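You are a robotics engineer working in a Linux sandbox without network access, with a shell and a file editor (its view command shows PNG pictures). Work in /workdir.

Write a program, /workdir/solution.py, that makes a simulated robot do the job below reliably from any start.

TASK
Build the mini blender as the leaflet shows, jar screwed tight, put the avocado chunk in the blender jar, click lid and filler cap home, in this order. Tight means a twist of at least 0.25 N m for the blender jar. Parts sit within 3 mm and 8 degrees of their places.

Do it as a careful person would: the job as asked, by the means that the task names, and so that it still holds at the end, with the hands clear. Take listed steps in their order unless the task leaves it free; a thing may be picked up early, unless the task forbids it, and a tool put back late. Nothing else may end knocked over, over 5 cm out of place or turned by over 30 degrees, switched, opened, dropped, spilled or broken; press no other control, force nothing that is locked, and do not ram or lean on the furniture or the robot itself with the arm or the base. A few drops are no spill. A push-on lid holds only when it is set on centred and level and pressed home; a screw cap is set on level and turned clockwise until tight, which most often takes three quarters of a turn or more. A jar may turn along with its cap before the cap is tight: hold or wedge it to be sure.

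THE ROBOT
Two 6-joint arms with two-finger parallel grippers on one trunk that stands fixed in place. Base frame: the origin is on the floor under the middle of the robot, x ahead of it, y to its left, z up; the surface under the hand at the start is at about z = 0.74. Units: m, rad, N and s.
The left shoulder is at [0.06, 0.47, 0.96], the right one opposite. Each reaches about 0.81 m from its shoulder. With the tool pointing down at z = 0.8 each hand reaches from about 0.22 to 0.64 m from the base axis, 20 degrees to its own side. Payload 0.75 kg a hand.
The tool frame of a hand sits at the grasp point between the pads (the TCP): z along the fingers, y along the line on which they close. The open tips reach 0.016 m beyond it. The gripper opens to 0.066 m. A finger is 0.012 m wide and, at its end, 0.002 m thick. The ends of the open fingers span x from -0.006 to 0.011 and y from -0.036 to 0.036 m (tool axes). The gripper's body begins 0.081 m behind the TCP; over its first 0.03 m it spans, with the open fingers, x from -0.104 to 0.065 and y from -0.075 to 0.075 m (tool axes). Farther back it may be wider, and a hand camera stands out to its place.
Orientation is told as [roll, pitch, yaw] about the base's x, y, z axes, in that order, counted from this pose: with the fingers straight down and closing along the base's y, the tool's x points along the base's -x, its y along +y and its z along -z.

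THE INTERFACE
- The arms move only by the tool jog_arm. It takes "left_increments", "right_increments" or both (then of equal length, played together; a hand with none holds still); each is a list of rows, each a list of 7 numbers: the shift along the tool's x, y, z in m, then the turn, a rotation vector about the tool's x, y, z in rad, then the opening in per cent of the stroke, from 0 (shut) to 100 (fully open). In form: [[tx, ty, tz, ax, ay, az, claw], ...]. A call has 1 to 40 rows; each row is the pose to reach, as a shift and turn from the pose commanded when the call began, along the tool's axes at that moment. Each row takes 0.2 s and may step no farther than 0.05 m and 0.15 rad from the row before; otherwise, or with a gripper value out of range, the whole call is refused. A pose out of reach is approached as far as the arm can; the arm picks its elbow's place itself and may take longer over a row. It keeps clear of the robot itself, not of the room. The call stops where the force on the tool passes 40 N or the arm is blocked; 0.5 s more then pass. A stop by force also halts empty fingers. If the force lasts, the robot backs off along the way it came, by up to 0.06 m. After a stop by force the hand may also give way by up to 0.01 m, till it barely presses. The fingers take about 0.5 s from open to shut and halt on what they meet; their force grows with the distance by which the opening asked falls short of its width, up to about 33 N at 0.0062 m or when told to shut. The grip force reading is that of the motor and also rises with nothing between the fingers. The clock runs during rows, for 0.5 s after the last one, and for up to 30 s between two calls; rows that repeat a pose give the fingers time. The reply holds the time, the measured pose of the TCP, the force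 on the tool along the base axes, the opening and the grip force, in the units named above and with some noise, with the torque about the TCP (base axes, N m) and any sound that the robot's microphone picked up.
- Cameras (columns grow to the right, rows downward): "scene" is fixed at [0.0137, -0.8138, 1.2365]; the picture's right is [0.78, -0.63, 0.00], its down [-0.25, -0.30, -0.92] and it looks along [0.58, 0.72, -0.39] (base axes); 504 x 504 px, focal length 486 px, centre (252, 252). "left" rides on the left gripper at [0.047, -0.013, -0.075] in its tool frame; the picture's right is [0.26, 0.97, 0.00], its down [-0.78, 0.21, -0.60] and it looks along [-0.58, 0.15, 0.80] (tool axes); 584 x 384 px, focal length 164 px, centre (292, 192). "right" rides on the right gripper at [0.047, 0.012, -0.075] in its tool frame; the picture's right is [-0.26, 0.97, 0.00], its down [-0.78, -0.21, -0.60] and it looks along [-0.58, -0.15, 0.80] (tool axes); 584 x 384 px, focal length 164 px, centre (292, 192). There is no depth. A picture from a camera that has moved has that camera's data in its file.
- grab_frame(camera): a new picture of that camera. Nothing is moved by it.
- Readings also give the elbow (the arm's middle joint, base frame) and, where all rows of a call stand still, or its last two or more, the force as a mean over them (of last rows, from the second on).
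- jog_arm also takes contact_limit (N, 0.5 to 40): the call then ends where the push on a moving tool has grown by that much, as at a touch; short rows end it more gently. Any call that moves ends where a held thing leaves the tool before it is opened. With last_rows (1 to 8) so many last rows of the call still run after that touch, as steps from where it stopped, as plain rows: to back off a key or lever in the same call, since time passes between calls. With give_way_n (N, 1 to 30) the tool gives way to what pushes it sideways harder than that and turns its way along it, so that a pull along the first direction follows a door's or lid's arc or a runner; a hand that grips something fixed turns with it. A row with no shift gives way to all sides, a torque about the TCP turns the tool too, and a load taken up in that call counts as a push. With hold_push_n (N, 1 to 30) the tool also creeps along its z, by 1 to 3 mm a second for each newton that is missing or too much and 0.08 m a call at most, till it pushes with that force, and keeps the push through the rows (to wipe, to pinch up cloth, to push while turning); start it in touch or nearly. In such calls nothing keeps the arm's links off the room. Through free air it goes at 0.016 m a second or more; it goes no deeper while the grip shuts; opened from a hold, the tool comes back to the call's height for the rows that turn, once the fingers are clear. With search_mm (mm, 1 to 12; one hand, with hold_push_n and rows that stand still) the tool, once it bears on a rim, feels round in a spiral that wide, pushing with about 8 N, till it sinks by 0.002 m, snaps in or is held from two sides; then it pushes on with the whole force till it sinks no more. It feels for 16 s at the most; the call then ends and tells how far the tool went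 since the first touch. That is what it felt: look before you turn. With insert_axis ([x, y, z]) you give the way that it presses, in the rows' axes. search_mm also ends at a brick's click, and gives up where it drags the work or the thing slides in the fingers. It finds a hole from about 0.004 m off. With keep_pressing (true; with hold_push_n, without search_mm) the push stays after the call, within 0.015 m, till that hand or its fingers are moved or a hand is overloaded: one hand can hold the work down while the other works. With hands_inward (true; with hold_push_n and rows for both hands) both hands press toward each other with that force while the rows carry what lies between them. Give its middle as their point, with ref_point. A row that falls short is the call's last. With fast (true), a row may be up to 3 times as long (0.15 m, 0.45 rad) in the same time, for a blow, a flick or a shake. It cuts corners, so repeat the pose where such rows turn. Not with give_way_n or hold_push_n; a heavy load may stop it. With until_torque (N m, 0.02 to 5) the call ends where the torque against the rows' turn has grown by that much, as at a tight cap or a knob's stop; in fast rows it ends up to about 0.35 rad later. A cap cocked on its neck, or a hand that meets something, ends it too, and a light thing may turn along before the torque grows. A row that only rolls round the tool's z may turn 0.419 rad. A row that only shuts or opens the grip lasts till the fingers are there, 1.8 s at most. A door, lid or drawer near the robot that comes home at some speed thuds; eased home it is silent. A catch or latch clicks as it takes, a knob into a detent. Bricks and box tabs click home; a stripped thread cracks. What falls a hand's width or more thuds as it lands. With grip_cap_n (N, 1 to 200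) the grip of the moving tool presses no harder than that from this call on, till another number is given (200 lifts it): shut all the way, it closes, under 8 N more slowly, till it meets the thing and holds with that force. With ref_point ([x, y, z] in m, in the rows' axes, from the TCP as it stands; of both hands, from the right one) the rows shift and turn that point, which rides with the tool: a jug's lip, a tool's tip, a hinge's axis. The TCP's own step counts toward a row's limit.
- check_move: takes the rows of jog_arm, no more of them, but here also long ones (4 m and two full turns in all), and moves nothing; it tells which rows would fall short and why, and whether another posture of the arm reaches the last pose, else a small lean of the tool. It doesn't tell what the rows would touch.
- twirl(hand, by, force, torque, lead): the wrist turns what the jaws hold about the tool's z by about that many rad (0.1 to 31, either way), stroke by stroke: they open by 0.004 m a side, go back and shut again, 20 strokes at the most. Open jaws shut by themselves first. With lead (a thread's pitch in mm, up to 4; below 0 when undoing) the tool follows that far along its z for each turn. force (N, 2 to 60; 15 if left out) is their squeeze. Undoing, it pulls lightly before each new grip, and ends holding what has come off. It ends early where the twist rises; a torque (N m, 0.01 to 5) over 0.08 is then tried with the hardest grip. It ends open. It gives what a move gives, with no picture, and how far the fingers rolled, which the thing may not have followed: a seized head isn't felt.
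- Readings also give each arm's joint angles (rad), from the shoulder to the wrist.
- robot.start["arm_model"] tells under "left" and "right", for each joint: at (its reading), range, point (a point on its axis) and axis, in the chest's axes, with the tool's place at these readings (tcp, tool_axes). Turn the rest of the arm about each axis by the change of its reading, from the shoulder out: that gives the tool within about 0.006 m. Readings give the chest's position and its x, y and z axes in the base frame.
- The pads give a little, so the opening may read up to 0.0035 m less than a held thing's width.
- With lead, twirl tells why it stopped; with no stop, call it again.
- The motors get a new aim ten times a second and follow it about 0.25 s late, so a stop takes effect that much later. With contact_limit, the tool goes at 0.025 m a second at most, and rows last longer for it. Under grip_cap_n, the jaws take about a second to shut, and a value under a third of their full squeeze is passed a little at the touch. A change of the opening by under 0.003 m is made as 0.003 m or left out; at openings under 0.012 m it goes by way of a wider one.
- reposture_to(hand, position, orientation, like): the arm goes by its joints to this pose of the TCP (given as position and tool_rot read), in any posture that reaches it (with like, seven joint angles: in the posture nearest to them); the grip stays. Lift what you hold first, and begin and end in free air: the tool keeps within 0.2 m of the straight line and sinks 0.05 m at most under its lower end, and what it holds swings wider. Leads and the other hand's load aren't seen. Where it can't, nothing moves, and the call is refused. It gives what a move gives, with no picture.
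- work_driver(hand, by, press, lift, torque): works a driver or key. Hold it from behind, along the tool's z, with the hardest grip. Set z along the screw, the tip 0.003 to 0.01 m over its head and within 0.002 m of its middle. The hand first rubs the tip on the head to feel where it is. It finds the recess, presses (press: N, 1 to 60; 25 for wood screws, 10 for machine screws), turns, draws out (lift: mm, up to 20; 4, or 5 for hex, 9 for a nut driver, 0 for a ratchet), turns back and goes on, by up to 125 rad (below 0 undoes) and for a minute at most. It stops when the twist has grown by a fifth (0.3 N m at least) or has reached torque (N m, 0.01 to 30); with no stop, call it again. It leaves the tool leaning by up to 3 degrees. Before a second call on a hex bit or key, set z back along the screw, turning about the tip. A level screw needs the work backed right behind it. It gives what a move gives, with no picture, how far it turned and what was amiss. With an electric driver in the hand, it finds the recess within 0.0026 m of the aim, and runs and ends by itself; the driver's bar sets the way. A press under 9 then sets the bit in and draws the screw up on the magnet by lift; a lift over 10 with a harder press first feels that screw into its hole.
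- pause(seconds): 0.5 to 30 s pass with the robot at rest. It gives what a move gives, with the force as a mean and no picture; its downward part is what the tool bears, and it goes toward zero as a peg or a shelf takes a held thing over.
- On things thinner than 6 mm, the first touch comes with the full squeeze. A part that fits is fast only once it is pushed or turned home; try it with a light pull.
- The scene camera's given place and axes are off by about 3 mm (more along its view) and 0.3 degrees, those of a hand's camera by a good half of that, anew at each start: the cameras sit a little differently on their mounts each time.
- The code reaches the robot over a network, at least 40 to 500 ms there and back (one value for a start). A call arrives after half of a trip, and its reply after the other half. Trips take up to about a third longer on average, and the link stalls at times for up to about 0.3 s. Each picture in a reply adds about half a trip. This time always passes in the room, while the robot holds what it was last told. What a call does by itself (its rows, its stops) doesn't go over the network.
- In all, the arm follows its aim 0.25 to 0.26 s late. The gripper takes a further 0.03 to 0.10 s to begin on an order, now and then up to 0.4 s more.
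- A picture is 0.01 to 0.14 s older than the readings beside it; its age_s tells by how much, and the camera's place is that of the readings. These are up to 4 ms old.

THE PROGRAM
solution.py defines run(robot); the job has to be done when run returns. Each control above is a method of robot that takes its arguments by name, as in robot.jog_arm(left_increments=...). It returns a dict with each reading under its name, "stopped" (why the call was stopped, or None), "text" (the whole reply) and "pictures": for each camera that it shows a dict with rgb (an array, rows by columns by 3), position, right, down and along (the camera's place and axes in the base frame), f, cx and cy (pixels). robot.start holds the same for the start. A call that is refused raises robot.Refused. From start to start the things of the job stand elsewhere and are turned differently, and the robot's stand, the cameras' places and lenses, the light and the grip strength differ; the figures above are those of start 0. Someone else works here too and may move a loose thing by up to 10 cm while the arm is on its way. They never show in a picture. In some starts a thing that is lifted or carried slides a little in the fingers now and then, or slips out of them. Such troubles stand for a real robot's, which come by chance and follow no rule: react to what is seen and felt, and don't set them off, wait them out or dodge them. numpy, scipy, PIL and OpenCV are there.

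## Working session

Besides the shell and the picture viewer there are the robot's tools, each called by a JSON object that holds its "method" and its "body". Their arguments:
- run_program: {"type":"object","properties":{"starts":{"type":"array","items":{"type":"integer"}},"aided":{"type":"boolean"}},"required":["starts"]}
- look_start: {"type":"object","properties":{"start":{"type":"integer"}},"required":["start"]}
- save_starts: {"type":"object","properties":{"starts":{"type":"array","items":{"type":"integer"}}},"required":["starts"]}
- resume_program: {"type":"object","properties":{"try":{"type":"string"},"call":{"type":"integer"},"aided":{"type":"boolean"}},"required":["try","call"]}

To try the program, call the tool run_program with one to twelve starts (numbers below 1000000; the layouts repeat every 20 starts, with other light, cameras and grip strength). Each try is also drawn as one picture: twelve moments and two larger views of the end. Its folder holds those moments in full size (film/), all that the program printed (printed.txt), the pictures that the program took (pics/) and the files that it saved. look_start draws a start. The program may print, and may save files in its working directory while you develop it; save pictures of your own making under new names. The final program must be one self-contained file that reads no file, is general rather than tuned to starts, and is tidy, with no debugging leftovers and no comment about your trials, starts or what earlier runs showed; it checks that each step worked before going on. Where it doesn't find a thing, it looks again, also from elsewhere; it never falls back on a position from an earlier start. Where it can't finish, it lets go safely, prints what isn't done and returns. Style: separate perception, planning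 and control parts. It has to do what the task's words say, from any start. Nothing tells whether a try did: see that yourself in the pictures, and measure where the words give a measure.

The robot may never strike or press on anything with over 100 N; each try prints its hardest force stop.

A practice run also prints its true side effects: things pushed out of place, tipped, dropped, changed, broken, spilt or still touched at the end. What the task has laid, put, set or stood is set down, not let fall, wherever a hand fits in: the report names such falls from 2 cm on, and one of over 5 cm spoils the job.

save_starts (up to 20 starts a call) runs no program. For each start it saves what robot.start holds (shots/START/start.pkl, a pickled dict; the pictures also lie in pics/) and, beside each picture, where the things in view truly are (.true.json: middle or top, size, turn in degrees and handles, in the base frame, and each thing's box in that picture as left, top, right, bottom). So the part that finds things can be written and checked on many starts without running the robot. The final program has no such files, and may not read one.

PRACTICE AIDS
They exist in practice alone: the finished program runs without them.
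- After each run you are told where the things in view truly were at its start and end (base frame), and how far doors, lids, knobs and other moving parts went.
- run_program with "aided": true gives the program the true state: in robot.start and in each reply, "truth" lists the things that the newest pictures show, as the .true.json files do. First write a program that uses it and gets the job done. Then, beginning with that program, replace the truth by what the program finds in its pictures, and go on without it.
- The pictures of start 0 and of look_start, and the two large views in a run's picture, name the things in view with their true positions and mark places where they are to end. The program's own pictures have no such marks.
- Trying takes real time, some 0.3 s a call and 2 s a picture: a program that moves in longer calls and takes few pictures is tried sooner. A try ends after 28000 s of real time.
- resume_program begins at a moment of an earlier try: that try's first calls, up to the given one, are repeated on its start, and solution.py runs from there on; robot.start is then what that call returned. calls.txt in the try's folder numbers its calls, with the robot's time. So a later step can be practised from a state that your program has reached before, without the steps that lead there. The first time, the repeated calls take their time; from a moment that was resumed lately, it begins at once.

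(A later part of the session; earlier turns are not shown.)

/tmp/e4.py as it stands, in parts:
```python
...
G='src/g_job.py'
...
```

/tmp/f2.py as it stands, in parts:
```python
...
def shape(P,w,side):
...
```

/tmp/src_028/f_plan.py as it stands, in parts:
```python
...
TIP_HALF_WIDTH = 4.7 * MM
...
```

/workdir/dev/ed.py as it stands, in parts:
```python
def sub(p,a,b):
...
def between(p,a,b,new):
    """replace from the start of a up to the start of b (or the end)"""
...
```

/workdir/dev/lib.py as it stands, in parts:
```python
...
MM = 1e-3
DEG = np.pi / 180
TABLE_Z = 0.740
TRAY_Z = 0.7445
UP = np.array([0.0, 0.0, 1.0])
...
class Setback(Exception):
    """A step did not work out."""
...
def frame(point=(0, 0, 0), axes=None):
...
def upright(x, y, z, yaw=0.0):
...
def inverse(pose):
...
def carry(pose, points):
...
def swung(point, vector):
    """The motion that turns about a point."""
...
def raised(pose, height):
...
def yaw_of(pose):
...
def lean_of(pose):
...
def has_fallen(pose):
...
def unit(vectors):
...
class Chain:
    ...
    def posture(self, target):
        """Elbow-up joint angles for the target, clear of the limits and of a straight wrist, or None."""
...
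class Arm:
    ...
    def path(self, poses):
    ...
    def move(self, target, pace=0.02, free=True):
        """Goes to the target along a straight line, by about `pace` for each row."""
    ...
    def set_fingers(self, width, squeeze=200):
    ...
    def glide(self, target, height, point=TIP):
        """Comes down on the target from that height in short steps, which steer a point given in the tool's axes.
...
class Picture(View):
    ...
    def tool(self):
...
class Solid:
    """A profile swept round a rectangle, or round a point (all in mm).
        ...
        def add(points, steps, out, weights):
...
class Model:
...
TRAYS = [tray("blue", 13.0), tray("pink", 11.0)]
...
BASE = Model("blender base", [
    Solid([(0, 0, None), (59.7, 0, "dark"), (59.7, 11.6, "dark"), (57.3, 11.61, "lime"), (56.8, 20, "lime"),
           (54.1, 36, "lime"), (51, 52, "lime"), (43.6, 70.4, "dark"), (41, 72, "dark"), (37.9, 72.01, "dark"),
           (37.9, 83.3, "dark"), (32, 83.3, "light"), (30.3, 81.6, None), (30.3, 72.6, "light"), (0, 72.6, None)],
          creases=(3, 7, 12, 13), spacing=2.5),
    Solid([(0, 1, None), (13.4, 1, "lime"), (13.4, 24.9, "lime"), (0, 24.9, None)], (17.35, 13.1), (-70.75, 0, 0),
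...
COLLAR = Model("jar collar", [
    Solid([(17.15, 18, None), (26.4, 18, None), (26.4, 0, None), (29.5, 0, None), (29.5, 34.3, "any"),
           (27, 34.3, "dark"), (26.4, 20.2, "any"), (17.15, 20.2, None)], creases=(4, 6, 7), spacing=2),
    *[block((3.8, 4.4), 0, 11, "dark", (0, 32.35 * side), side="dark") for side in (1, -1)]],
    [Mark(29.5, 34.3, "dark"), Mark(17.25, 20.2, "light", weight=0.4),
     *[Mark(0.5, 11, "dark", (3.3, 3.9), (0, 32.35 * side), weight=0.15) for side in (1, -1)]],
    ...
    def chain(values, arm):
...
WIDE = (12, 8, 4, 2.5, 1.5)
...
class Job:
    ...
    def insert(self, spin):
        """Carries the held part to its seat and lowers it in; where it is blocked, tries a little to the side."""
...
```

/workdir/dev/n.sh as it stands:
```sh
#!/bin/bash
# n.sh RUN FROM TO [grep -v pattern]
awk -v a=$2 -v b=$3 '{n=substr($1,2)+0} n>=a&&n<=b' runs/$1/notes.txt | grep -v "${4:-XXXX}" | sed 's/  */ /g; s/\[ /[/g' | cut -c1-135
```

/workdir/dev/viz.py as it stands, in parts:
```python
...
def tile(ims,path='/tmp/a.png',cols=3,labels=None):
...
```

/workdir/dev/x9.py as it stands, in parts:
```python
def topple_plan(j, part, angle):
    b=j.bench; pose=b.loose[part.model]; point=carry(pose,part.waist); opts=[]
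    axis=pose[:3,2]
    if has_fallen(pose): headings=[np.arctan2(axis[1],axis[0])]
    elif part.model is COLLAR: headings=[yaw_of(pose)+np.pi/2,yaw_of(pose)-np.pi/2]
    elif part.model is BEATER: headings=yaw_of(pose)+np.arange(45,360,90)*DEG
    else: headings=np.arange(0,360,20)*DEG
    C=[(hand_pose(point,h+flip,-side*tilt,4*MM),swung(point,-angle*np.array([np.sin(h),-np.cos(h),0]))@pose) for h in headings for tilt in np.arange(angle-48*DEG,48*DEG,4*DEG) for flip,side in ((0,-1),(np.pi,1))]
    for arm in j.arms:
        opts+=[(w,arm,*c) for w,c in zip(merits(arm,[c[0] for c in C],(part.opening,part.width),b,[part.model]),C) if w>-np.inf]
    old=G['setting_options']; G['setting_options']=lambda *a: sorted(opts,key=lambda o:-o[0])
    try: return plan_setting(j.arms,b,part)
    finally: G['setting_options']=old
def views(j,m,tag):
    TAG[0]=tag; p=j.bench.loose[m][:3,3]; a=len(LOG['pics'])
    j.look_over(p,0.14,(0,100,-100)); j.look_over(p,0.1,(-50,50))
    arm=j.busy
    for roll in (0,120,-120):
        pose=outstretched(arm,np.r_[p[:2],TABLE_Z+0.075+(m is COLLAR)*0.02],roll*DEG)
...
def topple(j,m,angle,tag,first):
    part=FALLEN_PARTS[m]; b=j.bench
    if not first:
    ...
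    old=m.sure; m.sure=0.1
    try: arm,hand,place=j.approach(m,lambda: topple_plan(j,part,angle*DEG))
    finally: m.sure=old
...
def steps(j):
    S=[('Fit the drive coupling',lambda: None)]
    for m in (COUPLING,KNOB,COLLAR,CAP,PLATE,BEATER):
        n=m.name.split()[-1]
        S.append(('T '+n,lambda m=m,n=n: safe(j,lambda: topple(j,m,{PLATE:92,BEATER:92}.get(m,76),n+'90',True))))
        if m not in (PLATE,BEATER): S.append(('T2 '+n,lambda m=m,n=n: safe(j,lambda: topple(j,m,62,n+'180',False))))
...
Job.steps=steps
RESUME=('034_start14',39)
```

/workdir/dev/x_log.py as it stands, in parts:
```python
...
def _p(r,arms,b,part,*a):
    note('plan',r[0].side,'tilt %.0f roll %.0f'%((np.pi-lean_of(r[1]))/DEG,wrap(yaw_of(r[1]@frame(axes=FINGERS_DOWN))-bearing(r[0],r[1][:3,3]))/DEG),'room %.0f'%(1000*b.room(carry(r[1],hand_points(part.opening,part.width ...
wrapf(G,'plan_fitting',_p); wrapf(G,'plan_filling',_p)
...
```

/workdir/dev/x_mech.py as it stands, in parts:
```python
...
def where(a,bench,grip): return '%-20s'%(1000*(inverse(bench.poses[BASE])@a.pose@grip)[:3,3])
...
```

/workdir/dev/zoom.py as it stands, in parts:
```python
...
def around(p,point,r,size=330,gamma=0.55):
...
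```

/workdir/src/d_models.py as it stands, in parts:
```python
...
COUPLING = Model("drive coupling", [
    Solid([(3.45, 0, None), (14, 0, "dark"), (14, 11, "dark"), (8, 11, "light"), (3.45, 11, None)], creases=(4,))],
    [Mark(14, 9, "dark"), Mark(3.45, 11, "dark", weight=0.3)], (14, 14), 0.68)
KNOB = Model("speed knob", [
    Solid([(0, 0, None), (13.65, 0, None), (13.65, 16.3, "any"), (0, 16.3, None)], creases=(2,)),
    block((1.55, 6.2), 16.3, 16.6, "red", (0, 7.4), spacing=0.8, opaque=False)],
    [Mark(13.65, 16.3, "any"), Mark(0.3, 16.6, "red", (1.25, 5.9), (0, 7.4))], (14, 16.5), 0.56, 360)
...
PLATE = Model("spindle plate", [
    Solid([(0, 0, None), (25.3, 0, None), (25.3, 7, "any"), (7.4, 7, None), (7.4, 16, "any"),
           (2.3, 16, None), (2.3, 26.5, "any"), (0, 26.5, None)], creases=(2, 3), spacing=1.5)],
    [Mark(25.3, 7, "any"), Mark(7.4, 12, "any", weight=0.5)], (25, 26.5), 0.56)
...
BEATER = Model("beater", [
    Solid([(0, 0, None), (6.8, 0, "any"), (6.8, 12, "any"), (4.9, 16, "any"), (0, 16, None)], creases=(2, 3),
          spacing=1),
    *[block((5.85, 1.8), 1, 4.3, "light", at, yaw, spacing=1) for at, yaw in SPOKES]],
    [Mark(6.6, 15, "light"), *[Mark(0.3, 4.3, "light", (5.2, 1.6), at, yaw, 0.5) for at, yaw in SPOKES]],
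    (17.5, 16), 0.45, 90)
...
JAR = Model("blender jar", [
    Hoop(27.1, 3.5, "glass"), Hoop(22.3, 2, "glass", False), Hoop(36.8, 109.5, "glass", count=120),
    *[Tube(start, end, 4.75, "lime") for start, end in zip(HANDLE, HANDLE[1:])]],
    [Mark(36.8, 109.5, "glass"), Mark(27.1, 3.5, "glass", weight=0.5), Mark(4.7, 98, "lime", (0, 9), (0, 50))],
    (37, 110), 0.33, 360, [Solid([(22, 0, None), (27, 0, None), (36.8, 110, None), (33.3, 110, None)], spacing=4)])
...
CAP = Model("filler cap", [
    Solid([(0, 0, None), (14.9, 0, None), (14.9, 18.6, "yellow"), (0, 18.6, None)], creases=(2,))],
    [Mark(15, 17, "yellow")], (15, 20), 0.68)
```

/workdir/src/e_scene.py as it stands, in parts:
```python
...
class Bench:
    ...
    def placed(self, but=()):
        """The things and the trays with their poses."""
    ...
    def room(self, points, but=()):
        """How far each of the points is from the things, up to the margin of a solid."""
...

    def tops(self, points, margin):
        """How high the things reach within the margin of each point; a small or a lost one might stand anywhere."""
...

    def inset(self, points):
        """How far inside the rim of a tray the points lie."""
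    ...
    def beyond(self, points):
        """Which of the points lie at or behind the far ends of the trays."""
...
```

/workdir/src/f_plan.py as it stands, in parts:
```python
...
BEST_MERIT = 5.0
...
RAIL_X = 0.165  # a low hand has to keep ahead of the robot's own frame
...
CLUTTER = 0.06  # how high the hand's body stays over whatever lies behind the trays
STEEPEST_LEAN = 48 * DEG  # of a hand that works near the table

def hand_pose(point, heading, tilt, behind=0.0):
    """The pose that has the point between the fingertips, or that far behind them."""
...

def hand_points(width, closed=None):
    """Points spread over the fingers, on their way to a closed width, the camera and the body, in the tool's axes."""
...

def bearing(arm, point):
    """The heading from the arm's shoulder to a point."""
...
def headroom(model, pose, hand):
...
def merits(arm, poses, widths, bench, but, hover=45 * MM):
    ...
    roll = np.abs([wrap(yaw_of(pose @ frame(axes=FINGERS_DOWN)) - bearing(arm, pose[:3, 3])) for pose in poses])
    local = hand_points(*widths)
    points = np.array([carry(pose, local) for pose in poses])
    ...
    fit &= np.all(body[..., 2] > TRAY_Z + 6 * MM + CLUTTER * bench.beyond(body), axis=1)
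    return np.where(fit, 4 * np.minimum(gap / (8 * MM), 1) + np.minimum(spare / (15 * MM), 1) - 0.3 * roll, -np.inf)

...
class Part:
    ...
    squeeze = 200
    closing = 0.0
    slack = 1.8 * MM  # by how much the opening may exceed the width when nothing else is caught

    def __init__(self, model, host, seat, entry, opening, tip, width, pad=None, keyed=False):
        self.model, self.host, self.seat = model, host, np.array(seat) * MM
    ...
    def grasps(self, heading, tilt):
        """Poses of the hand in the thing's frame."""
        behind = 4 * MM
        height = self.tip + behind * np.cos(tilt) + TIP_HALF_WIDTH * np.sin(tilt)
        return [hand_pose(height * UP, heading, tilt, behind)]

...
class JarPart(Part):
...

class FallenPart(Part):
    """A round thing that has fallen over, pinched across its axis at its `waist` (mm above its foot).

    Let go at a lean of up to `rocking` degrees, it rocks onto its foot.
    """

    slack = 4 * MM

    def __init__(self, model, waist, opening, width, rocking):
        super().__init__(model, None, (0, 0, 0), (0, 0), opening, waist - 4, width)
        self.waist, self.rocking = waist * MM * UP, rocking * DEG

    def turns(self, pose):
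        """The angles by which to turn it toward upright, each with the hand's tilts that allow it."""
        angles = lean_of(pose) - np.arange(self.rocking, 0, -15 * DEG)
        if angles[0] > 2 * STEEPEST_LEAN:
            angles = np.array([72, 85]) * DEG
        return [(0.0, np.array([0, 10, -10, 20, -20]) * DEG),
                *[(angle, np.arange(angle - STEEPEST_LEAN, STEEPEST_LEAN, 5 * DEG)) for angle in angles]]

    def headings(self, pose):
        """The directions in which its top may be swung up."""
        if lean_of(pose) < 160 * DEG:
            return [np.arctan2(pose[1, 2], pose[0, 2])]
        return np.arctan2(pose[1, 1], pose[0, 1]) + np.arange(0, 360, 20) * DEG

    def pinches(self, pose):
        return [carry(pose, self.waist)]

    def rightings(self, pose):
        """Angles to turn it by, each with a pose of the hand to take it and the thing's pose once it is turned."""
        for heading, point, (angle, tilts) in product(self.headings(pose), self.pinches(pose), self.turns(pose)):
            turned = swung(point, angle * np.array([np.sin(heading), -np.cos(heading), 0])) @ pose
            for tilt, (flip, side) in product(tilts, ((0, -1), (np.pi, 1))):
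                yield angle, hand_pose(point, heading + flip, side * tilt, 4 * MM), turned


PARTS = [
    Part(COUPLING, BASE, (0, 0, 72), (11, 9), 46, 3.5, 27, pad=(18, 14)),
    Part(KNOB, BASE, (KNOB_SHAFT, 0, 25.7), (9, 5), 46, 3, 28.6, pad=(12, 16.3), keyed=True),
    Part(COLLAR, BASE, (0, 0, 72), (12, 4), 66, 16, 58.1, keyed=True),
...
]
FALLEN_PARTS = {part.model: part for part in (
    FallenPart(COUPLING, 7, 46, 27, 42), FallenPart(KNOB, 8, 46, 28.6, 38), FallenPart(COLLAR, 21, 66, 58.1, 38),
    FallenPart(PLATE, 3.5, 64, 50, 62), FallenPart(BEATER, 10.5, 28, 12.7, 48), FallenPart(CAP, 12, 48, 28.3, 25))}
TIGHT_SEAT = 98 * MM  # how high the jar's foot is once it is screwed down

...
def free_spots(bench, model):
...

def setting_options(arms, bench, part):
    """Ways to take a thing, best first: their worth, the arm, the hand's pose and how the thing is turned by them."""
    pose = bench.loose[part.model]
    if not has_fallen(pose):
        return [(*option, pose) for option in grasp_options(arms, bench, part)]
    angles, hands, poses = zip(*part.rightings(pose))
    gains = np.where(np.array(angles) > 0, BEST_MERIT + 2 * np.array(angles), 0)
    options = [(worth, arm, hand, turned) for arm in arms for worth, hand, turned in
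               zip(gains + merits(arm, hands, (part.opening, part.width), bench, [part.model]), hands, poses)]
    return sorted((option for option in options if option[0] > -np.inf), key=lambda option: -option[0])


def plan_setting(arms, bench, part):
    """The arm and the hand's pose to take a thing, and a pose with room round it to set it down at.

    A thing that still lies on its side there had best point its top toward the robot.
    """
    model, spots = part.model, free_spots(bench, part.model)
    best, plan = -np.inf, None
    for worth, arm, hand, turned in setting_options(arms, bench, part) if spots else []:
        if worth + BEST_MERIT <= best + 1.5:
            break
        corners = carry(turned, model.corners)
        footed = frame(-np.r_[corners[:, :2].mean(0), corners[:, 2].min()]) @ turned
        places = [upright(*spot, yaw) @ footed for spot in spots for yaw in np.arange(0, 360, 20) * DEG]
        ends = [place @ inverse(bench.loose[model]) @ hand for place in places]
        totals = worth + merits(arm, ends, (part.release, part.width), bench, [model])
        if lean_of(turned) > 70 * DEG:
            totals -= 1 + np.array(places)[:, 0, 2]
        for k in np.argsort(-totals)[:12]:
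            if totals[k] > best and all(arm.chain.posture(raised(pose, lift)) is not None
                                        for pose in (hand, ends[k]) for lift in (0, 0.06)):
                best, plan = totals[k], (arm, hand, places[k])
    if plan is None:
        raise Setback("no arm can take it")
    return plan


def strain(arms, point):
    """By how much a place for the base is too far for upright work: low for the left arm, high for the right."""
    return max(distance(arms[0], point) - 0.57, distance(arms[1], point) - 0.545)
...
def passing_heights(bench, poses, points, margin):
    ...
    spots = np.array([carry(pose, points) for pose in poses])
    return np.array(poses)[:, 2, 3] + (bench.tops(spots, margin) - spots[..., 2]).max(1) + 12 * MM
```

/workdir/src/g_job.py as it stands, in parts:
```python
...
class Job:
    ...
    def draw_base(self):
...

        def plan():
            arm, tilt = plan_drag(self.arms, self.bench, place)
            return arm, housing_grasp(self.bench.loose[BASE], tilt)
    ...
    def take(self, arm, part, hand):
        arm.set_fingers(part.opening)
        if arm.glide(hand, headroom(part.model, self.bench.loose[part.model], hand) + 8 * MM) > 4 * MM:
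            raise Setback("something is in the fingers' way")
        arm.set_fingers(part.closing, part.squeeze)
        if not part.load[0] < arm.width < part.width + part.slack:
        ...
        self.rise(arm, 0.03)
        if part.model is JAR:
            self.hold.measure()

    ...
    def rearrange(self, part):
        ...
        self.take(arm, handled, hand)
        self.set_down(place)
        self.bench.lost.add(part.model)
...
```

View /tmp/a.png

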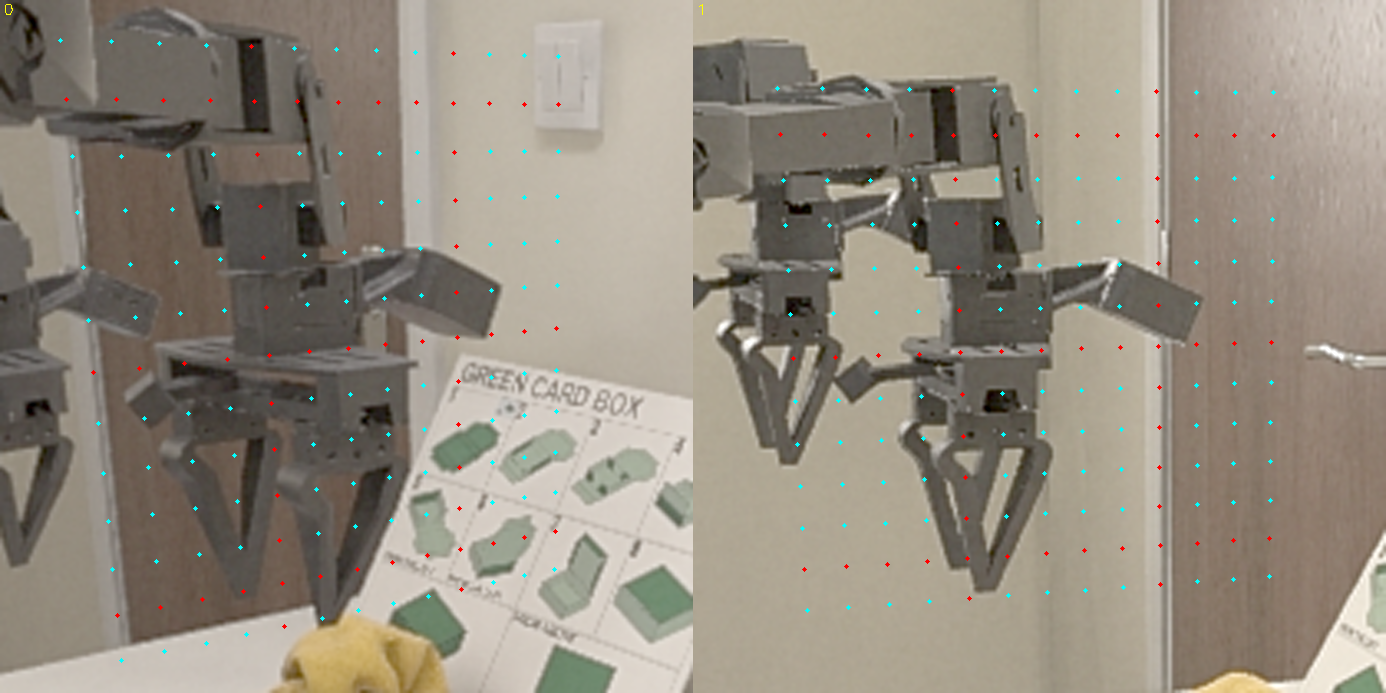

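```bash
cd /workdir; python3 - <<'E'
import sys; sys.path.insert(0,'dev')
from ed import *
between('src/f_plan.py','def hand_points(','def bearing(','''def box_points(*spans):
    """A grid of points through a box, given its spans (mm)."""
    steps = [np.linspace(low, high, int((high - low) / 22) + 2) for low, high in spans]
    return np.reshape(np.meshgrid(*steps), (3, -1)).T * MM


# The fingers' rail, the camera, the bracket behind the hand and the wrist, in the tool's axes.
HAND_BODY = np.vstack([box_points((-28, 28), (-75, 75), (-100, -81)), box_points((30, 66), (-25, 25), (-88, -68)),
                       box_points((-118, -40), (-28, 28), (-140, -98)), box_points((-30, 30), (-32, 32), (-210, -125))])


def finger_points(width, closed=None):
    """Points spread over the fingers, and over their tips' way to a closed width, in the tool's axes."""
    shares = np.linspace(0, 1, 12)[:, None] ** 1.5
    edges = [((7.7, 2, 16), (25, 36, -50)), ((-1.8, 2, 16), (-26, 22, -52)), ((3, 2, 16), (0, 29, -51))]
    finger = np.vstack([np.add(start, shares * np.subtract(end, start)) for start, end in edges]) * MM
    finger = np.vstack([finger, box_points((-22, 22), (22, 42), (-66, -60))])
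    swept = [finger[finger[:, 2] > 0] + (0, passed / 2, 0) for passed in np.linspace(closed or width, width, 4)[:-1]]
    finger = np.vstack([finger + (0, width / 2, 0), *swept])
    return np.vstack([finger, finger * (1, -1, 1)])


def hand_points(width):
    return np.vstack([finger_points(width), HAND_BODY])


''')
between('src/f_plan.py','    local = hand_points(*widths)','    return np.where(fit','''    fingers, body = (np.array([carry(pose, points) for pose in poses]) for points in (finger_points(*widths), HAND_BODY))
    gap = bench.room(fingers, but).min(1)
    headway = body[..., 2] - np.maximum(bench.tops(body, 15 * MM, but), TRAY_Z + CLUTTER * bench.beyond(body))
    fit = (spare > 4 * MM) & (roll < 155 * DEG) & (gap > 0) & (headway.min(1) > 6 * MM) & (body[..., 0].min(1) > RAIL_X)
''')
between('src/e_scene.py','    def tops(','    def inset(','''    def tops(self, points, margin, but=()):
        """How high the things reach within the margin of each point."""
        tops = np.full(points.shape[:-1], TABLE_Z)
        for model, pose in self.placed([*but, *TRAYS]):
            for solid in model.body:
                corners = carry(pose, solid.corners())
                centre, radius = cv2.minEnclosingCircle(np.float32(corners[:, :2] / MM))
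                near = np.linalg.norm(points[..., :2] / MM - centre, axis=-1) < radius + margin / MM
                tops[near] = np.maximum(tops[near], corners[:, 2].max())
        return tops

    @property
    def stray_top(self):
        """How high a small or a lost thing, which might stand anywhere, reaches."""
        strays = [model.height for model in (COLLAR, *self.lost)]
        strays += [pose[2, 3] + model.height for model, pose in self.fitted.items() if BASE in self.lost]
        return TRAY_Z + max(strays)

''')
sub('src/f_plan.py','''    return np.array(poses)[:, 2, 3] + (bench.tops(spots, margin) - spots[..., 2]).max(1) + 12 * MM''','''    tops = np.maximum(bench.tops(spots, margin), bench.stray_top)
    return np.array(poses)[:, 2, 3] + (tops - spots[..., 2]).max(1) + 12 * MM''')
sub('src/f_plan.py','STEEPEST_LEAN = 48 * DEG','STEEPEST_LEAN = 52 * DEG')
sub('dev/x_log.py','hand_points(part.opening,part.width)','finger_points(part.opening,part.width)')
E
python3 dev/build.py; cd dev; cat plan_check.py; time python3 pc2.py 2>&1 | tail -18 | sed 's/ t/ /g'
```

```text
import sys; sys.path.insert(0,'/workdir/dev')
from lib import *; import pickle,json,glob,time
np.set_printoptions(precision=0,suppress=True)
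NAMES={'drive coupling':COUPLING,'speed knob':KNOB,'jar collar':COLLAR,'spindle plate':PLATE,'sealing ring':RING,'blunt beater':BEATER,'jar lid':LID,'filler cap':CAP,'mini blender base':BASE,'blender jar':JAR,'avocado chunk':AVOCADO}
class R: pass
for s in map(int,sys.argv[1:]):
    r=R(); r.start=pickle.load(open(f'/workdir/shots/{s}/start.pkl','rb')); arms=[Arm(r,h) for h in('left','right')]; d={}
    for f in glob.glob(f'/workdir/shots/{s}/pics/*.true.json'):
        T=json.load(open(f)); T=T if isinstance(T,list) else T.get('things',T); d.update({t['name']:t for t in T if 'centre' in t})
    b=Bench([upright(*d[n]['centre'][:2],TABLE_Z,(d[n]['yaw']+90)*DEG) for n in('blue drying tray','pink drying tray')])
    for n,m in NAMES.items():
        if n in d: t=d[n]; b.loose[m]=upright(*t['centre'][:2],b.floor(np.array(t['centre'])),(t['yaw']+90)*DEG)@frame((0.021*(m is BASE),-0.016*(m is JAR),0))
    t0=time.time(); P=work_place(arms,b); a,t=plan_drag(arms,b,P); out=['%d %s>%s %s%d'%(s,1000*b.loose[BASE][:2,3],1000*P[:2,3],a.side[0],t/DEG)]; b.loose[BASE]=P; out.append(str(work_place(arms,b) is None)[0])
    for part in PARTS+[JAR_PART,CHUNK_PART]+TOP_PARTS:
        m=part.model; mouth=carry(P,0.208*UP)
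        try:
            pl=plan_filling(arms,b,part,mouth) if m is AVOCADO else plan_fitting(arms,b,part)
            out.append('%s:%s%.0f/%.0f'%(m.name.split()[-1][:3],pl[0].side[0],(np.pi-lean_of(pl[1]))/DEG,min(99,1000*b.room(carry(pl[1],hand_points(part.opening,part.width)),[m]).min())))
        except Exception as e: out.append(m.name+' FAIL '+repr(e))
        b.loose.pop(m,None)
        if m is not AVOCADO: b.fitted[m]=frame(part.seat)
    print(*out,'w',[round(mouth_tilt(a,mouth+0.005*UP)/DEG) for a in arms],'%.0fs'%(time.time()-t0))
d knob 90 (0.33, 0.12) l 20>47 L23 | l 0>52 L38 | l 40>42 L8 | l 10>42 L38 | l 25>42 L23 | r 25>42 L23 | l 0>52 L38 | l 10>42 L38 5s
d knob 90 (0.45, -0.0) FAIL | FAIL | l 30>52 L8 | FAIL | FAIL | FAIL | l 20>20 L90 | FAIL 1s
d knob 90 (0.27, 0.03) FAIL | l 20>32 L38 | FAIL | FAIL | l 10>42 L38 | r 10>42 L38 | l 5>47 L38 | FAIL 2s
d knob 180 (0.33, 0.12) l 43>42 L95 | l 43>42 L95 | l 43>42 L95 | l 43>42 L95 | l 43>42 L95 | l 43>42 L95 | l 43>42 L95 | l 43>42 L95 13s
d knob 180 (0.45, -0.0) l 30>42 L108 | l 30>42 L108 | l 30>42 L108 | l 30>42 L108 | l 30>42 L108 | l 30>42 L108 | l 30>42 L108 | l 30>42 L108 6s
d knob 180 (0.27, 0.03) l 20>52 L108 | r 0>0 L180 | l 48>37 L95 | l 43>42 L95 | l 20>52 L108 | r 0>0 L180 | l 48>37 L95 | l 43>42 L95 7s
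collar 90 (0.33, 0.12) l 35>47 L8 | l 35>47 L8 | l 35>47 L8 | l 20>47 L23 | l 20>47 L23 | r 35>47 L8 | l 20>47 L23 | l 20>47 L23 2s
collar 90 (0.45, -0.0) r 20>20 L90 | FAIL | l 35>47 L8 | FAIL | FAIL | r 5>47 L38 | FAIL | FAIL 0s
collar 90 (0.27, 0.03) l 5>47 L38 | l 35>47 L8 | l 35>47 L8 | l 0>52 L38 | l 0>52 L38 | r 0>52 L38 | l 5>47 L38 | l 15>52 L23 1s
collar 180 (0.33, 0.12) l 43>42 L95 | l 43>42 L95 | l 33>52 L95 | l 38>47 L95 | l 43>42 L95 | l 43>42 L95 | l 33>52 L95 | l 38>47 L95 10s
collar 180 (0.45, -0.0) l 25>47 L108 | l 38>47 L95 | l 38>47 L95 | l 38>47 L95 | l 25>47 L108 | l 38>47 L95 | l 38>47 L95 | l 38>47 L95 4s
collar 180 (0.27, 0.03) l 33>52 L95 | l 25>47 L108 | l 38>47 L95 | l 38>47 L95 | l 33>52 L95 | l 25>47 L108 | l 38>47 L95 | l 38>47 L95 5s
 plate 139 (0.33, 0.12) l 35>42 L62 | l 45>47 L47 | l 45>47 L47 | l 10>10 L139 | l 30>47 L62 | r 30>47 L62 | l 20>20 L139 | l 10>10 L139 3s
 plate 139 (0.45, -0.0) l 10>10 L139 | FAIL | l 30>47 L62 | FAIL | l 10>10 L139 | FAIL | FAIL | FAIL 0s
 plate 139 (0.27, 0.03) l 10>10 L139 | l 25>52 L62 | l 30>47 L62 | l 10>10 L139 | l 10>10 L139 | r 10>10 L139 | l 10>10 L139 | l 10>10 L139 1s
beater 117 (0.33, 0.12) l 17>52 L48 | l 22>47 L48 | l 42>42 L33 | l 10>10 L117 | l 27>42 L48 | l 17>52 L48 | l 10>10 L117 | l 0>0 L117 3s
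beater 117 (0.45, -0.0) FAIL | FAIL | l 27>42 L48 | FAIL | FAIL | FAIL | l 20>20 L117 | FAIL 1s
beater 117 (0.27, 0.03) FAIL | FAIL | FAIL | FAIL | l 10>10 L117 | r 0>0 L117 | l 10>10 L117 | FAIL 1s
real	1m6.277s
user	1m3.087s
sys	0m4.523s
```

```bash
cd /workdir/dev; sed -i 's/hand_points(part.opening,part.width)/finger_points(part.opening,part.width)/' plan_check.py; (python3 plan_check.py 0 1 2 3 4 5 6 7 8 9 > /tmp/p1.txt &  python3 plan_check.py 10 11 12 13 14 15 16 17 18 19 > /tmp/p2.txt; wait); cat /tmp/p1.txt /tmp/p2.txt | sed 's/\[[^]]*\]>\[[^]]*\]//; s/\/12//g' | cut -c1-190
```

```text
0  r14 T cou:l3/11 kno:l0/10 col:l3 pla:l3/11 rin:l3/11 bea:l3 jar:r5 chu:r0/11 lid:r6 cap:r9 w [8, 2] 7s
1  l14 T cou:l0/11 kno:l0/7 col:l0 pla:l3/11 rin:l3/11 bea:l3/11 jar:r5 chu:r0/11 lid:r9 cap:r9/10 w [6, 3] 7s
2  r14 T cou:l6/11 kno:l0 col:l9 pla:l9/11 rin:l9/11 bea:l9/11 jar:r5 chu:r0/11 lid:r0 cap:r3 w [12, 0] 9s
3  l14 T cou:l0/11 kno:l0 col:l0 pla:l0/11 rin:l0/11 bea:l0/11 jar:r21 chu:l6/11 lid:r27 cap:r30 w [0, 21] 10s
4  r14 T cou:l3/11 kno:l0/11 col:l3 pla:l3/11 rin:l3/11 bea:l3/11 jar:r5 chu:r0/11 lid:r6 cap:r9 w [7, 2] 7s
5  l14 T cou:l0/11 kno:l0/11 col:l0 pla:l0/11 rin:l0/11 bea:l0/9 jar:r16 chu:r0/11 lid:r21 cap:r24 w [0, 16] 10s
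6  l14 T cou:l0/11 kno:l0/11 col:l0 pla:l0/11 rin:l0/11 bea:l0 jar:r30 chu:l0/11 lid:l24 cap:l18/8 w [0, 27] 10s
7  r14 T cou:l6/11 kno:l3/8 col:l9 pla:l9/11 rin:l9/11 bea:l9/11 jar:r5 chu:r0/11 lid:r0 cap:r3 w [12, 0] 8s
8  r14 T cou:l6/11 speed knob FAIL Awkward('no arm can both take it and fit it') col:l9 pla:l9/11 rin:l9/11 bea:l9 jar:r5 chu:r0/11 lid:r0 cap:r3 w [12, 0] 9s
9  l14 T cou:l0/11 kno:l0/7 col:l0 pla:l0/11 rin:l0/11 bea:l0/8 jar:r5 chu:r0/11 lid:r9 cap:r9 w [5, 4] 5s
10  l14 T cou:l0/11 kno:l15/9 col:l0 pla:l0/11 rin:l0/11 bea:l0/11 jar:r24 chu:l3/11 lid:r30 cap:r30 w [0, 22] 8s
11  r14 T cou:l3/11 kno:l0 col:l3 pla:l3/11 rin:l3/11 bea:l3/11 jar:r5 chu:r0/11 lid:r6 cap:r9 w [8, 2] 7s
12  r14 T cou:l6/11 kno:l18/8 col:l9 pla:l9/11 rin:l9/11 bea:l9 jar:r5 chu:r0/11 lid:r3 cap:r3 w [12, 0] 9s
13  l14 T cou:l0/11 kno:l6/10 col:l0 pla:l0/11 rin:l0/11 bea:l0 jar:r5 chu:r0/11 lid:r15 cap:r18 w [0, 10] 7s
14  l14 T cou:l0/11 kno:l0/11 col:l0 pla:l0/11 rin:l0/11 bea:l0/10 jar:r16 chu:r0/11 lid:r21 cap:r24 w [0, 16] 9s
15  r14 T cou:l3/11 kno:l0/9 col:l3 pla:l3/11 rin:l3/11 bea:l3/9 jar:r5 chu:r0/11 lid:r6 cap:r9 w [8, 2] 7s
16  l14 T cou:l0/11 kno:l0/11 col:l0 pla:l0/11 rin:l0/11 bea:l0/9 jar:r13 chu:r0/11 lid:r21 cap:r24 w [0, 15] 10s
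17  r14 T cou:l9/11 kno:l0 col:l9 pla:l9/11 rin:l9/11 bea:l9/11 jar:r5 chu:r0/11 lid:r3 cap:r3 w [13, 0] 9s
18  l14 T cou:l0/11 kno:l0/9 col:l0 pla:l0/11 rin:l0/11 bea:l0/9 jar:r24 chu:r0/11 lid:r30 cap:r33 w [0, 23] 11s
19  l14 T cou:l3/11 kno:l0/8 col:l3 pla:l3/11 rin:l3/11 bea:l3 jar:r5 chu:r0/11 lid:r6 cap:r9/11 w [8, 2] 6s
```

```bash
cd /workdir; python3 - <<'E'
import sys; sys.path.insert(0,'dev')
from ed import *
between('src/f_plan.py','class FallenPart(Part):','PARTS = [','''class FallenPart(Part):
    """A round thing that has fallen over, pinched across its axis at its `waist` (mm above its foot).

    Let go at a lean of up to `rocking` degrees, it rocks onto its foot; without that, this hold only moves it.
    """

    slack = 4 * MM

    def __init__(self, model, waist, opening, width, rocking=None):
        super().__init__(model, None, (0, 0, 0), (0, 0), opening, waist - 4, width)
        self.waist, self.rocking = waist * MM * UP, rocking and rocking * DEG

    def turns(self, pose):
        """The angles by which to turn it toward upright, each with the hand's tilts that allow it."""
        angles = lean_of(pose) - np.arange(self.rocking, 0, -12 * DEG) if self.rocking else []
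        if lean_of(pose) > 160 * DEG:
            angles = np.array([70, 82]) * DEG
        return [(0.0, np.array([0, 10, -10, 20, -20]) * DEG),
                *[(angle, np.arange(angle - STEEPEST_LEAN, STEEPEST_LEAN, 5 * DEG)) for angle in angles]]

    def headings(self, pose):
        """The directions in which its top may be swung up."""
        if lean_of(pose) < 160 * DEG:
            return [np.arctan2(pose[1, 2], pose[0, 2])]
        across = np.arange(0, 360, 20) * DEG
        return np.arctan2(pose[1, 1], pose[0, 1]) + across[(np.abs(np.cos(across)) > 0.5) | (self.model is not COLLAR)]

    def pinches(self, pose):
        return [carry(pose, self.waist)]

    def rightings(self, pose):
        """Angles to turn it by, each with a pose of the hand to take it and the thing's pose once it is turned."""
        for heading, point, (angle, tilts) in product(self.headings(pose), self.pinches(pose), self.turns(pose)):
            turned = swung(point, angle * np.array([np.sin(heading), -np.cos(heading), 0])) @ pose
            for tilt, (flip, side) in product(tilts, ((0, -1), (np.pi, 1))):
                yield angle, hand_pose(point, heading + flip, side * tilt, self.reach), turned


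class FallenJarPart(FallenPart):
    """A jar on its side, pinched by its wall through its mouth."""

    reach = 9 * MM
    run_in = 28 * MM
    load, release = JarPart.load, JarPart.release

    def turns(self, pose):
        return [(angle, tilts[tilts > lean_of(pose) - 50 * DEG]) for angle, tilts in super().turns(pose) if angle]

    def pinches(self, pose):
        across = (JarPart.WALL - MM) * unit(np.cross(UP, pose[:3, 2]))
        return [carry(pose, self.waist) - np.sign(across @ pose[:3, 1]) * across]

    settled = JarPart.settled


''')
between('src/f_plan.py','FALLEN_PARTS = {','TIGHT_SEAT','''FALLEN_PARTS = [
    FallenPart(COUPLING, 7, 46, 27, 42), FallenPart(KNOB, 8, 46, 28.6, 38), FallenPart(COLLAR, 21, 66, 58.1, 38),
    FallenPart(PLATE, 3.5, 64, 50, 62), FallenPart(BEATER, 10.5, 28, 12.7, 48), FallenPart(CAP, 13, 48, 28.3, 25),
    FallenPart(JAR, 18, 66, 56), FallenJarPart(JAR, 100, 30, 3.5, 3),
]
''')
sub('src/f_plan.py','''    closing = 0.0
''','''    closing = 0.0
    reach = 4 * MM  # how far the fingertips pass the point that they hold
    run_in = 0.0  # how far the fingers come in along the thing's axis, once they are down
''')
sub('src/f_plan.py','''        behind = 4 * MM
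        height = self.tip + behind * np.cos(tilt) + TIP_HALF_WIDTH * np.sin(tilt)
        return [hand_pose(height * UP, heading, tilt, behind)]''','''        height = self.tip + self.reach * np.cos(tilt) + TIP_HALF_WIDTH * np.sin(tilt)
        return [hand_pose(height * UP, heading, tilt, self.reach)]''')
between('src/f_plan.py','def setting_options','def strain(','''def setting_options(arms, bench, part):
    """Ways to take a thing, best first: their worth, the arm, the hand's pose, the kind of hold, and its turned pose."""
    model, pose, options = part.model, bench.loose[part.model], []
    if not has_fallen(pose):
        return [(*option, part, pose) for option in grasp_options(arms, bench, part)]
    for arm, kind in product(arms, (kind for kind in FALLEN_PARTS if kind.model is model)):
        ways = list(kind.rightings(pose))
        worths = merits(arm, [way[1] for way in ways], (kind.opening, kind.width), bench, [model]) if ways else []
        options += [(worth + (BEST_MERIT + 2 * angle) * (angle > 0), arm, hand, kind, turned)
                    for worth, (angle, hand, turned) in zip(worths, ways) if worth > -np.inf]
    return sorted(options, key=lambda option: -option[0])


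def plan_setting(arms, bench, part):
    """The arm, the hand's pose and the kind of hold to take a thing, and a pose with room round it to set it down at.

    A thing that still lies on its side there had best point its top toward the robot.
    """
    model, spots = part.model, free_spots(bench, part.model)
    best, plan = -np.inf, None
    for worth, arm, hand, kind, turned in setting_options(arms, bench, part) if spots else []:
        if worth + BEST_MERIT <= best + 1.5:
            break
        corners = carry(turned, model.corners)
        footed = frame(-np.r_[corners[:, :2].mean(0), corners[:, 2].min()]) @ turned
        places = [upright(*spot, yaw) @ footed for spot in spots for yaw in np.arange(0, 360, 20) * DEG]
        ends = [place @ inverse(bench.loose[model]) @ hand for place in places]
        totals = worth + merits(arm, ends, (kind.release, kind.width), bench, [model])
        if lean_of(turned) > 70 * DEG:
            totals -= 1 + np.array(places)[:, 0, 2]
        for k in np.argsort(-totals)[:12]:
            clear = bench.room(carry(places[k], model.corners[::3]), [model]).min() > 4 * MM
            if totals[k] > best and clear and all(arm.chain.posture(raised(pose, lift)) is not None
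                                                  for pose in (hand, ends[k]) for lift in (0, 0.06)):
                best, plan = totals[k], (arm, hand, kind, places[k])
    if plan is None:
        raise Setback("no arm can take it")
    return plan


''')
between('src/g_job.py','''        def plan():
            handled = ''','''        self.set_down(place)''','''        arm, hand, kind, place = self.approach(part.model, lambda: plan_setting(self.arms, self.bench, part))
        self.take(arm, kind, hand)
''')
sub('src/g_job.py','''        arm.set_fingers(part.opening)
        if arm.glide(hand, headroom(part.model, self.bench.loose[part.model], hand) + 8 * MM) > 4 * MM:
            raise Setback("something is in the fingers' way")
''','''        pose = self.bench.loose[part.model]
        arm.set_fingers(part.opening)
        if arm.glide(frame(part.run_in * pose[:3, 2]) @ hand, headroom(part.model, pose, hand) + 8 * MM) > 4 * MM:
            raise Setback("something is in the fingers' way")
        if part.run_in:
            arm.move(hand, 4 * MM, free=False)
''')
sub('src/g_job.py','''        if part.model is JAR:
            self.hold.measure()''','''        if part is JAR_PART:
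            self.hold.measure()''')
sub('src/d_models.py','''    Solid([(0, 0, None), (14.9, 0, None), (14.9, 18.6, "yellow"), (0, 18.6, None)], creases=(2,))],''','''    Solid([(0, 0, None), (11.5, 0, None), (11.5, 7.5, None), (14.9, 7.5, None), (14.9, 18.6, "yellow"),
           (0, 18.6, None)], creases=(4,))],''')
between('dev/x9.py','def topple_plan','def views','''def topple_plan(j, part, angle):
    b=j.bench; m=part.model; pose=b.loose[m]; opts=[]; axis=pose[:3,2]
    if has_fallen(pose): headings=[np.arctan2(axis[1],axis[0])]
    elif m is COLLAR: headings=yaw_of(pose)+np.array([50,70,90,110,130,-50,-70,-90,-110,-130])*DEG
    elif m is BEATER: headings=yaw_of(pose)+np.arange(45,360,90)*DEG
    elif m is JAR: headings=yaw_of(pose)+np.array([27,153])*DEG
    else: headings=np.arange(0,360,20)*DEG
    C=[]
    for h in headings:
        ax=np.array([np.sin(h),-np.cos(h),0]); point=carry(pose,part.waist)
        if m is JAR: point=point-np.sign(ax@pose[:3,1])*ax*(JarPart.WALL-MM)
        C+=[(hand_pose(point,h+flip,-side*tilt,part.reach),part,swung(point,-angle*ax)@pose) for tilt in np.arange(angle-54*DEG,52*DEG,4*DEG) for flip,side in ((0,-1),(np.pi,1))]
    for arm in j.arms:
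        opts+=[(w,arm,*c) for w,c in zip(merits(arm,[c[0] for c in C],(part.opening,part.width),b,[m]),C) if w>-np.inf]
    old=G['setting_options']; G['setting_options']=lambda *a: sorted(opts,key=lambda o:-o[0])
    try: return plan_setting(j.arms,b,part)
    finally: G['setting_options']=old
''')
sub('dev/x9.py','part=FALLEN_PARTS[m]; b=j.bench','part=FallenPart(PLATE,13,32,13.4) if m is PLATE else [p for p in FALLEN_PARTS if p.model is m][-1]; b=j.bench')
sub('dev/x9.py','arm,hand,place=j.approach','arm,hand,_,place=j.approach')
sub('dev/x9.py','(COUPLING,KNOB,COLLAR,CAP,PLATE,BEATER)','(COLLAR,PLATE,BEATER,CAP)')
sub('dev/x9.py',"'034_start14'","'034_start12'")
sub('dev/x9.py',"{PLATE:92,BEATER:92}","{PLATE:95,BEATER:90}")
E
python3 dev/build.py dev/x_log.py dev/x9.py
```

```text
(no output)
```

{"method": "resume_program", "body": {"try": "034_start12", "call": 39, "aided": true}}

```text
start 12: the program ran to its end; ended at 753 s after 323 calls; force stops 0; side effects: none; picture: runs/037_start12/film.png
truly, at the start (base frame, m): jar collar middle [0.4, 0.097, 0.762], turned -30.0 degrees; spindle plate middle [0.495, 0.202, 0.758], turned -70.0 degrees; sealing ring middle [0.487, 0.095, 0.748], turned -90.0 degrees; drive coupling middle [0.32, 0.087, 0.751], turned -90.0 degrees; speed knob middle [0.291, 0.164, 0.752], turned 153.0 degrees; blunt beater middle [0.387, 0.298, 0.748], turned 79.0 degrees; blender jar middle [0.468, -0.306, 0.799], turned -83.0 degrees; avocado chunk middle [0.324, -0.238, 0.757], turned 122.0 degrees; blender jar top [0.47, -0.321, 0.759], turned 97.0 degrees; jar lid middle [0.376, -0.338, 0.755], turned -83.0 degrees; filler cap middle [0.298, -0.358, 0.754], turned -83.0 degrees; mini blender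 base middle [0.445, -0.078, 0.782], turned -90.0 degrees; blue drying tray middle [0.405, 0.147, 0.747], turned -90.0 degrees; yellow t-shirt middle [0.621, 0.183, 0.771], its own corners (two of the hem, then the upper outer ends) [[0.701, 0.187, 0.741], [0.629, 0.179, 0.741], [0.573, 0.281, 0.741], [0.677, 0.106, 0.741]], the middle of its top edge [0.538, 0.206, 0.746], 21% lying open; pink drying tray middle [0.39, -0.286, 0.746], turned -83.0 degrees
truly, at the end (base frame, m): jar collar middle [0.385, 0.171, 0.762], turned -137.0 degrees; spindle plate middle [0.378, 0.102, 0.756], turned 35.0 degrees; sealing ring middle [0.488, 0.091, 0.748], turned -92.0 degrees; drive coupling middle [0.32, 0.087, 0.751], turned -91.0 degrees; speed knob middle [0.292, 0.165, 0.752], turned 153.0 degrees; blunt beater middle [0.453, 0.2, 0.754], turned -18.0 degrees; blender jar middle [0.476, -0.317, 0.799], turned -83.0 degrees; avocado chunk middle [0.324, -0.238, 0.757], turned 122.0 degrees; blender jar top [0.477, -0.331, 0.759], turned 97.0 degrees; jar lid middle [0.376, -0.339, 0.755], turned -83.0 degrees; filler cap middle [0.409, -0.26, 0.759], turned -89.0 degrees; pink drying tray middle [0.39, -0.286, 0.746], turned -83.0 degrees; hair towel middle [0.602, -0.561, 0.761], its own corners [[0.678, -0.485, 0.743], [0.61, -0.542, 0.743], [0.463, -0.507, 0.778], [0.566, -0.684, 0.746]], 28% lying open; blue drying tray middle [0.407, 0.146, 0.747], turned -91.0 degrees; brush cushion middle [0.483, -0.797, 0.746], turned -5.0 degrees
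collar90 3 10 [0.374, 0.178, 0.774] -81.0 90 belief lean 90
collar180 16 23 [0.384, 0.173, 0.762] -136.0 180 belief lean 180
plate90 27 34 [0.378, 0.104, 0.756] 31.0 139 belief lean 139
beater90 38 45 [0.453, 0.2, 0.754] -18.0 125 belief lean 117
cap90 49 56 [0.409, -0.26, 0.759] -89.0 90 belief lean 90
[358] trouble no arm can take it
[362] The job is done.
```

```bash
cd /workdir; dev/n.sh 037_start12 39 400 'cand\|glide\|====' | head -24; cd dev; python3 - <<'E'
from zoom import *
L,pics=load('037'); ims=[]; lab=[]
for name,tag,a,b,pose in L['sets'][:4]:
    m=MODELS[name]
    for p in [pics[a+k] for k in (1,5,6,7)]: ims.append(around(p,carry(pose,m.height/2*UP),m.radius*1.35+3*MM,300)); lab.append('%d %s'%(p.index,tag))
tile(ims,cols=4,labels=lab)
E
```

```text
[42] see #0 jar collar 0.78 [0.7 -0.7 0.1] err [1.4 -0.9 -0.5] 1 tilt 0/0
[73] MOVED jar collar [0.381, 0.12, 0.78] -> [0.377, 0.123, 0.776] yaw -78.0 -67.0 tilt 99
[74] MOVED jar collar [0.377, 0.123, 0.776] -> [0.374, 0.178, 0.774] yaw -67.0 -81.0 tilt 90
[113] see #13 jar collar 0.71 [0.9 0.4 -0.9] err [18.5 2.1 19.9] -66 tilt 92/90
[146] MOVED jar collar [0.393, 0.172, 0.773] -> [0.384, 0.173, 0.762] yaw -143.0 -136.0 tilt 180
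[171] see #24 spindle plate 0.92 [0.1 0.1 0.4] err [-0.2 -0.3 1.2] tilt 0/0
[203] MOVED spindle plate [0.36, 0.099, 0.759] -> [0.365, 0.101, 0.756] yaw 39.0 33.0 tilt 139
[204] MOVED spindle plate [0.365, 0.101, 0.756] -> [0.378, 0.104, 0.756] yaw 33.0 31.0 tilt 139
[234] see #35 beater 0.55 [0.2 -0.8 0.1] err [-1.2 -1. 0.8] 0 tilt 0/0
[261] MOVED blunt beater [0.452, 0.203, 0.758] -> [0.453, 0.2, 0.754] yaw 22.0 -18.0 tilt 125
[293] see #46 filler cap 1.00 [0.5 0.2 -0.5] err [4.2 -2.1 -1.1] tilt 0/0
[318] MOVED filler cap [0.414, -0.259, 0.759] -> [0.408, -0.26, 0.759] yaw -109.0 -89.0 tilt 90
[341] MOVED blender jar [0.468, -0.306, 0.799] -> [0.475, -0.315, 0.799] yaw -83.0 -82.0 tilt 0
[358] !! trouble no arm can take it
[362] !! The job is done.
[362] cpu 16
```

View /tmp/a.png

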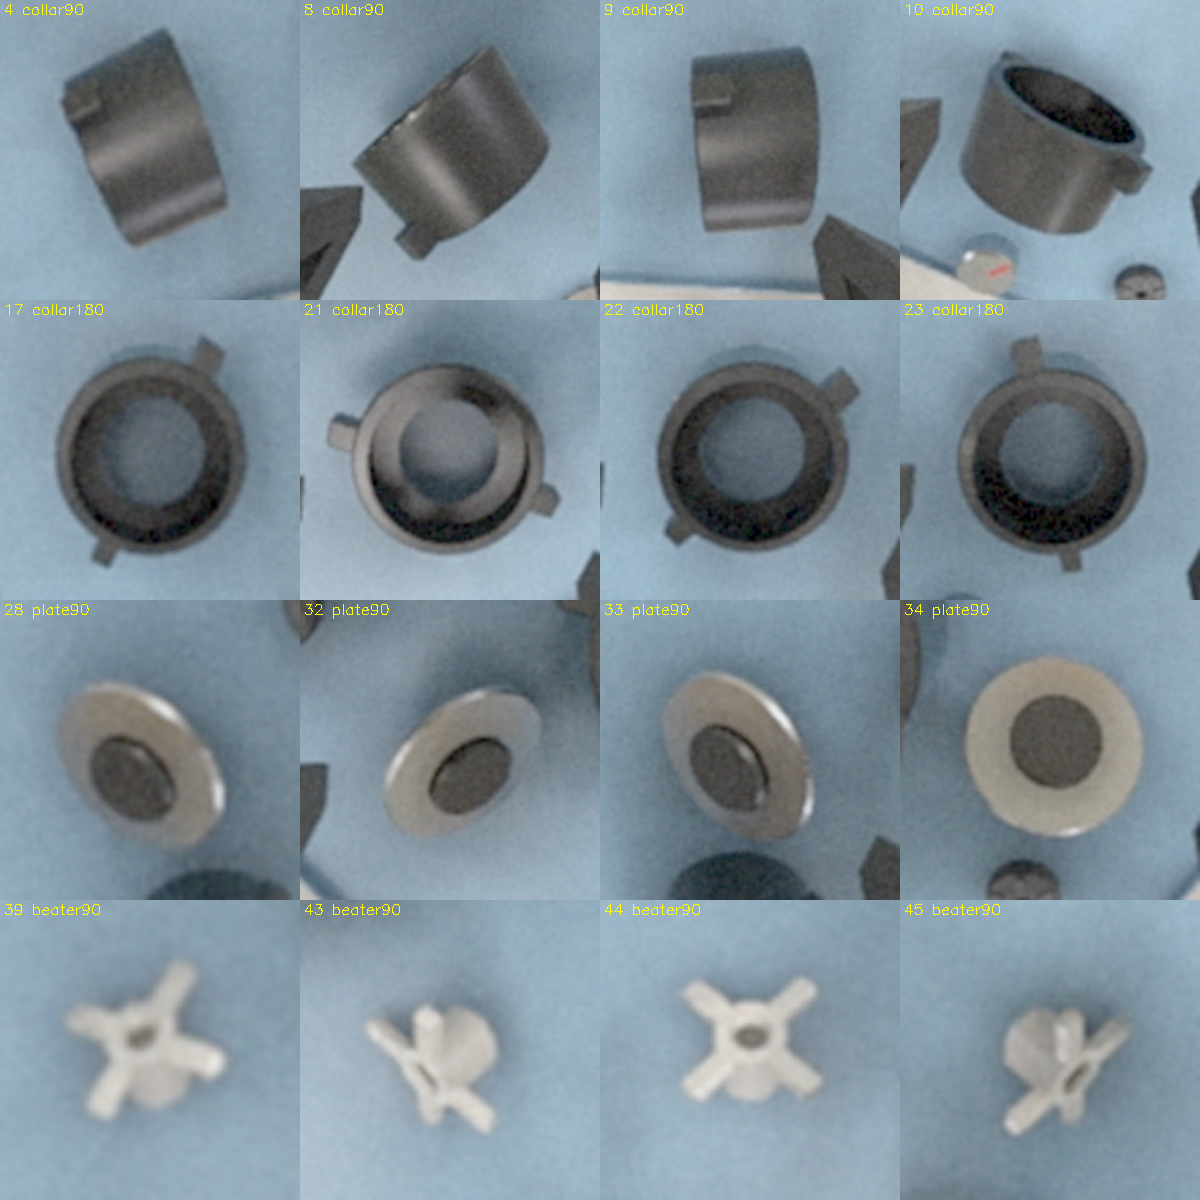

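```bash
cd /workdir/dev; python3 - <<'E'
from zoom import *
ims=[]
for run in ('034_start12','034_start14','034_start15','033_start21'):
    L,pics=load(run); p=[p for p in pics if p.tag=='coupling' and not L['pics'][p.index]['hold'] and np.linalg.norm(p.tool[:2,3]-L['pics'][p.index]['bench']['loose'].get('drive coupling',np.eye(4))[:2,3])<0.04][0]
    pose=L['pics'][p.index]['bench']['loose']['drive coupling']; pose=measure(COUPLING,pose,[p],WIDE)[0]
    s=np.arange(-17,17,0.1)*MM; g=np.dstack([*np.meshgrid(pose[0,3]+s,pose[1,3]+s),np.full((len(s),len(s)),pose[2,3]+13*MM)])
    c=p.plan(g)[0]; c=(c-c.min())/(np.percentile(c,60)-c.min()); ims.append((255*c.clip(0,1)).astype(np.uint8))
tile(ims,cols=4)
E
```

```text
(no output)
```

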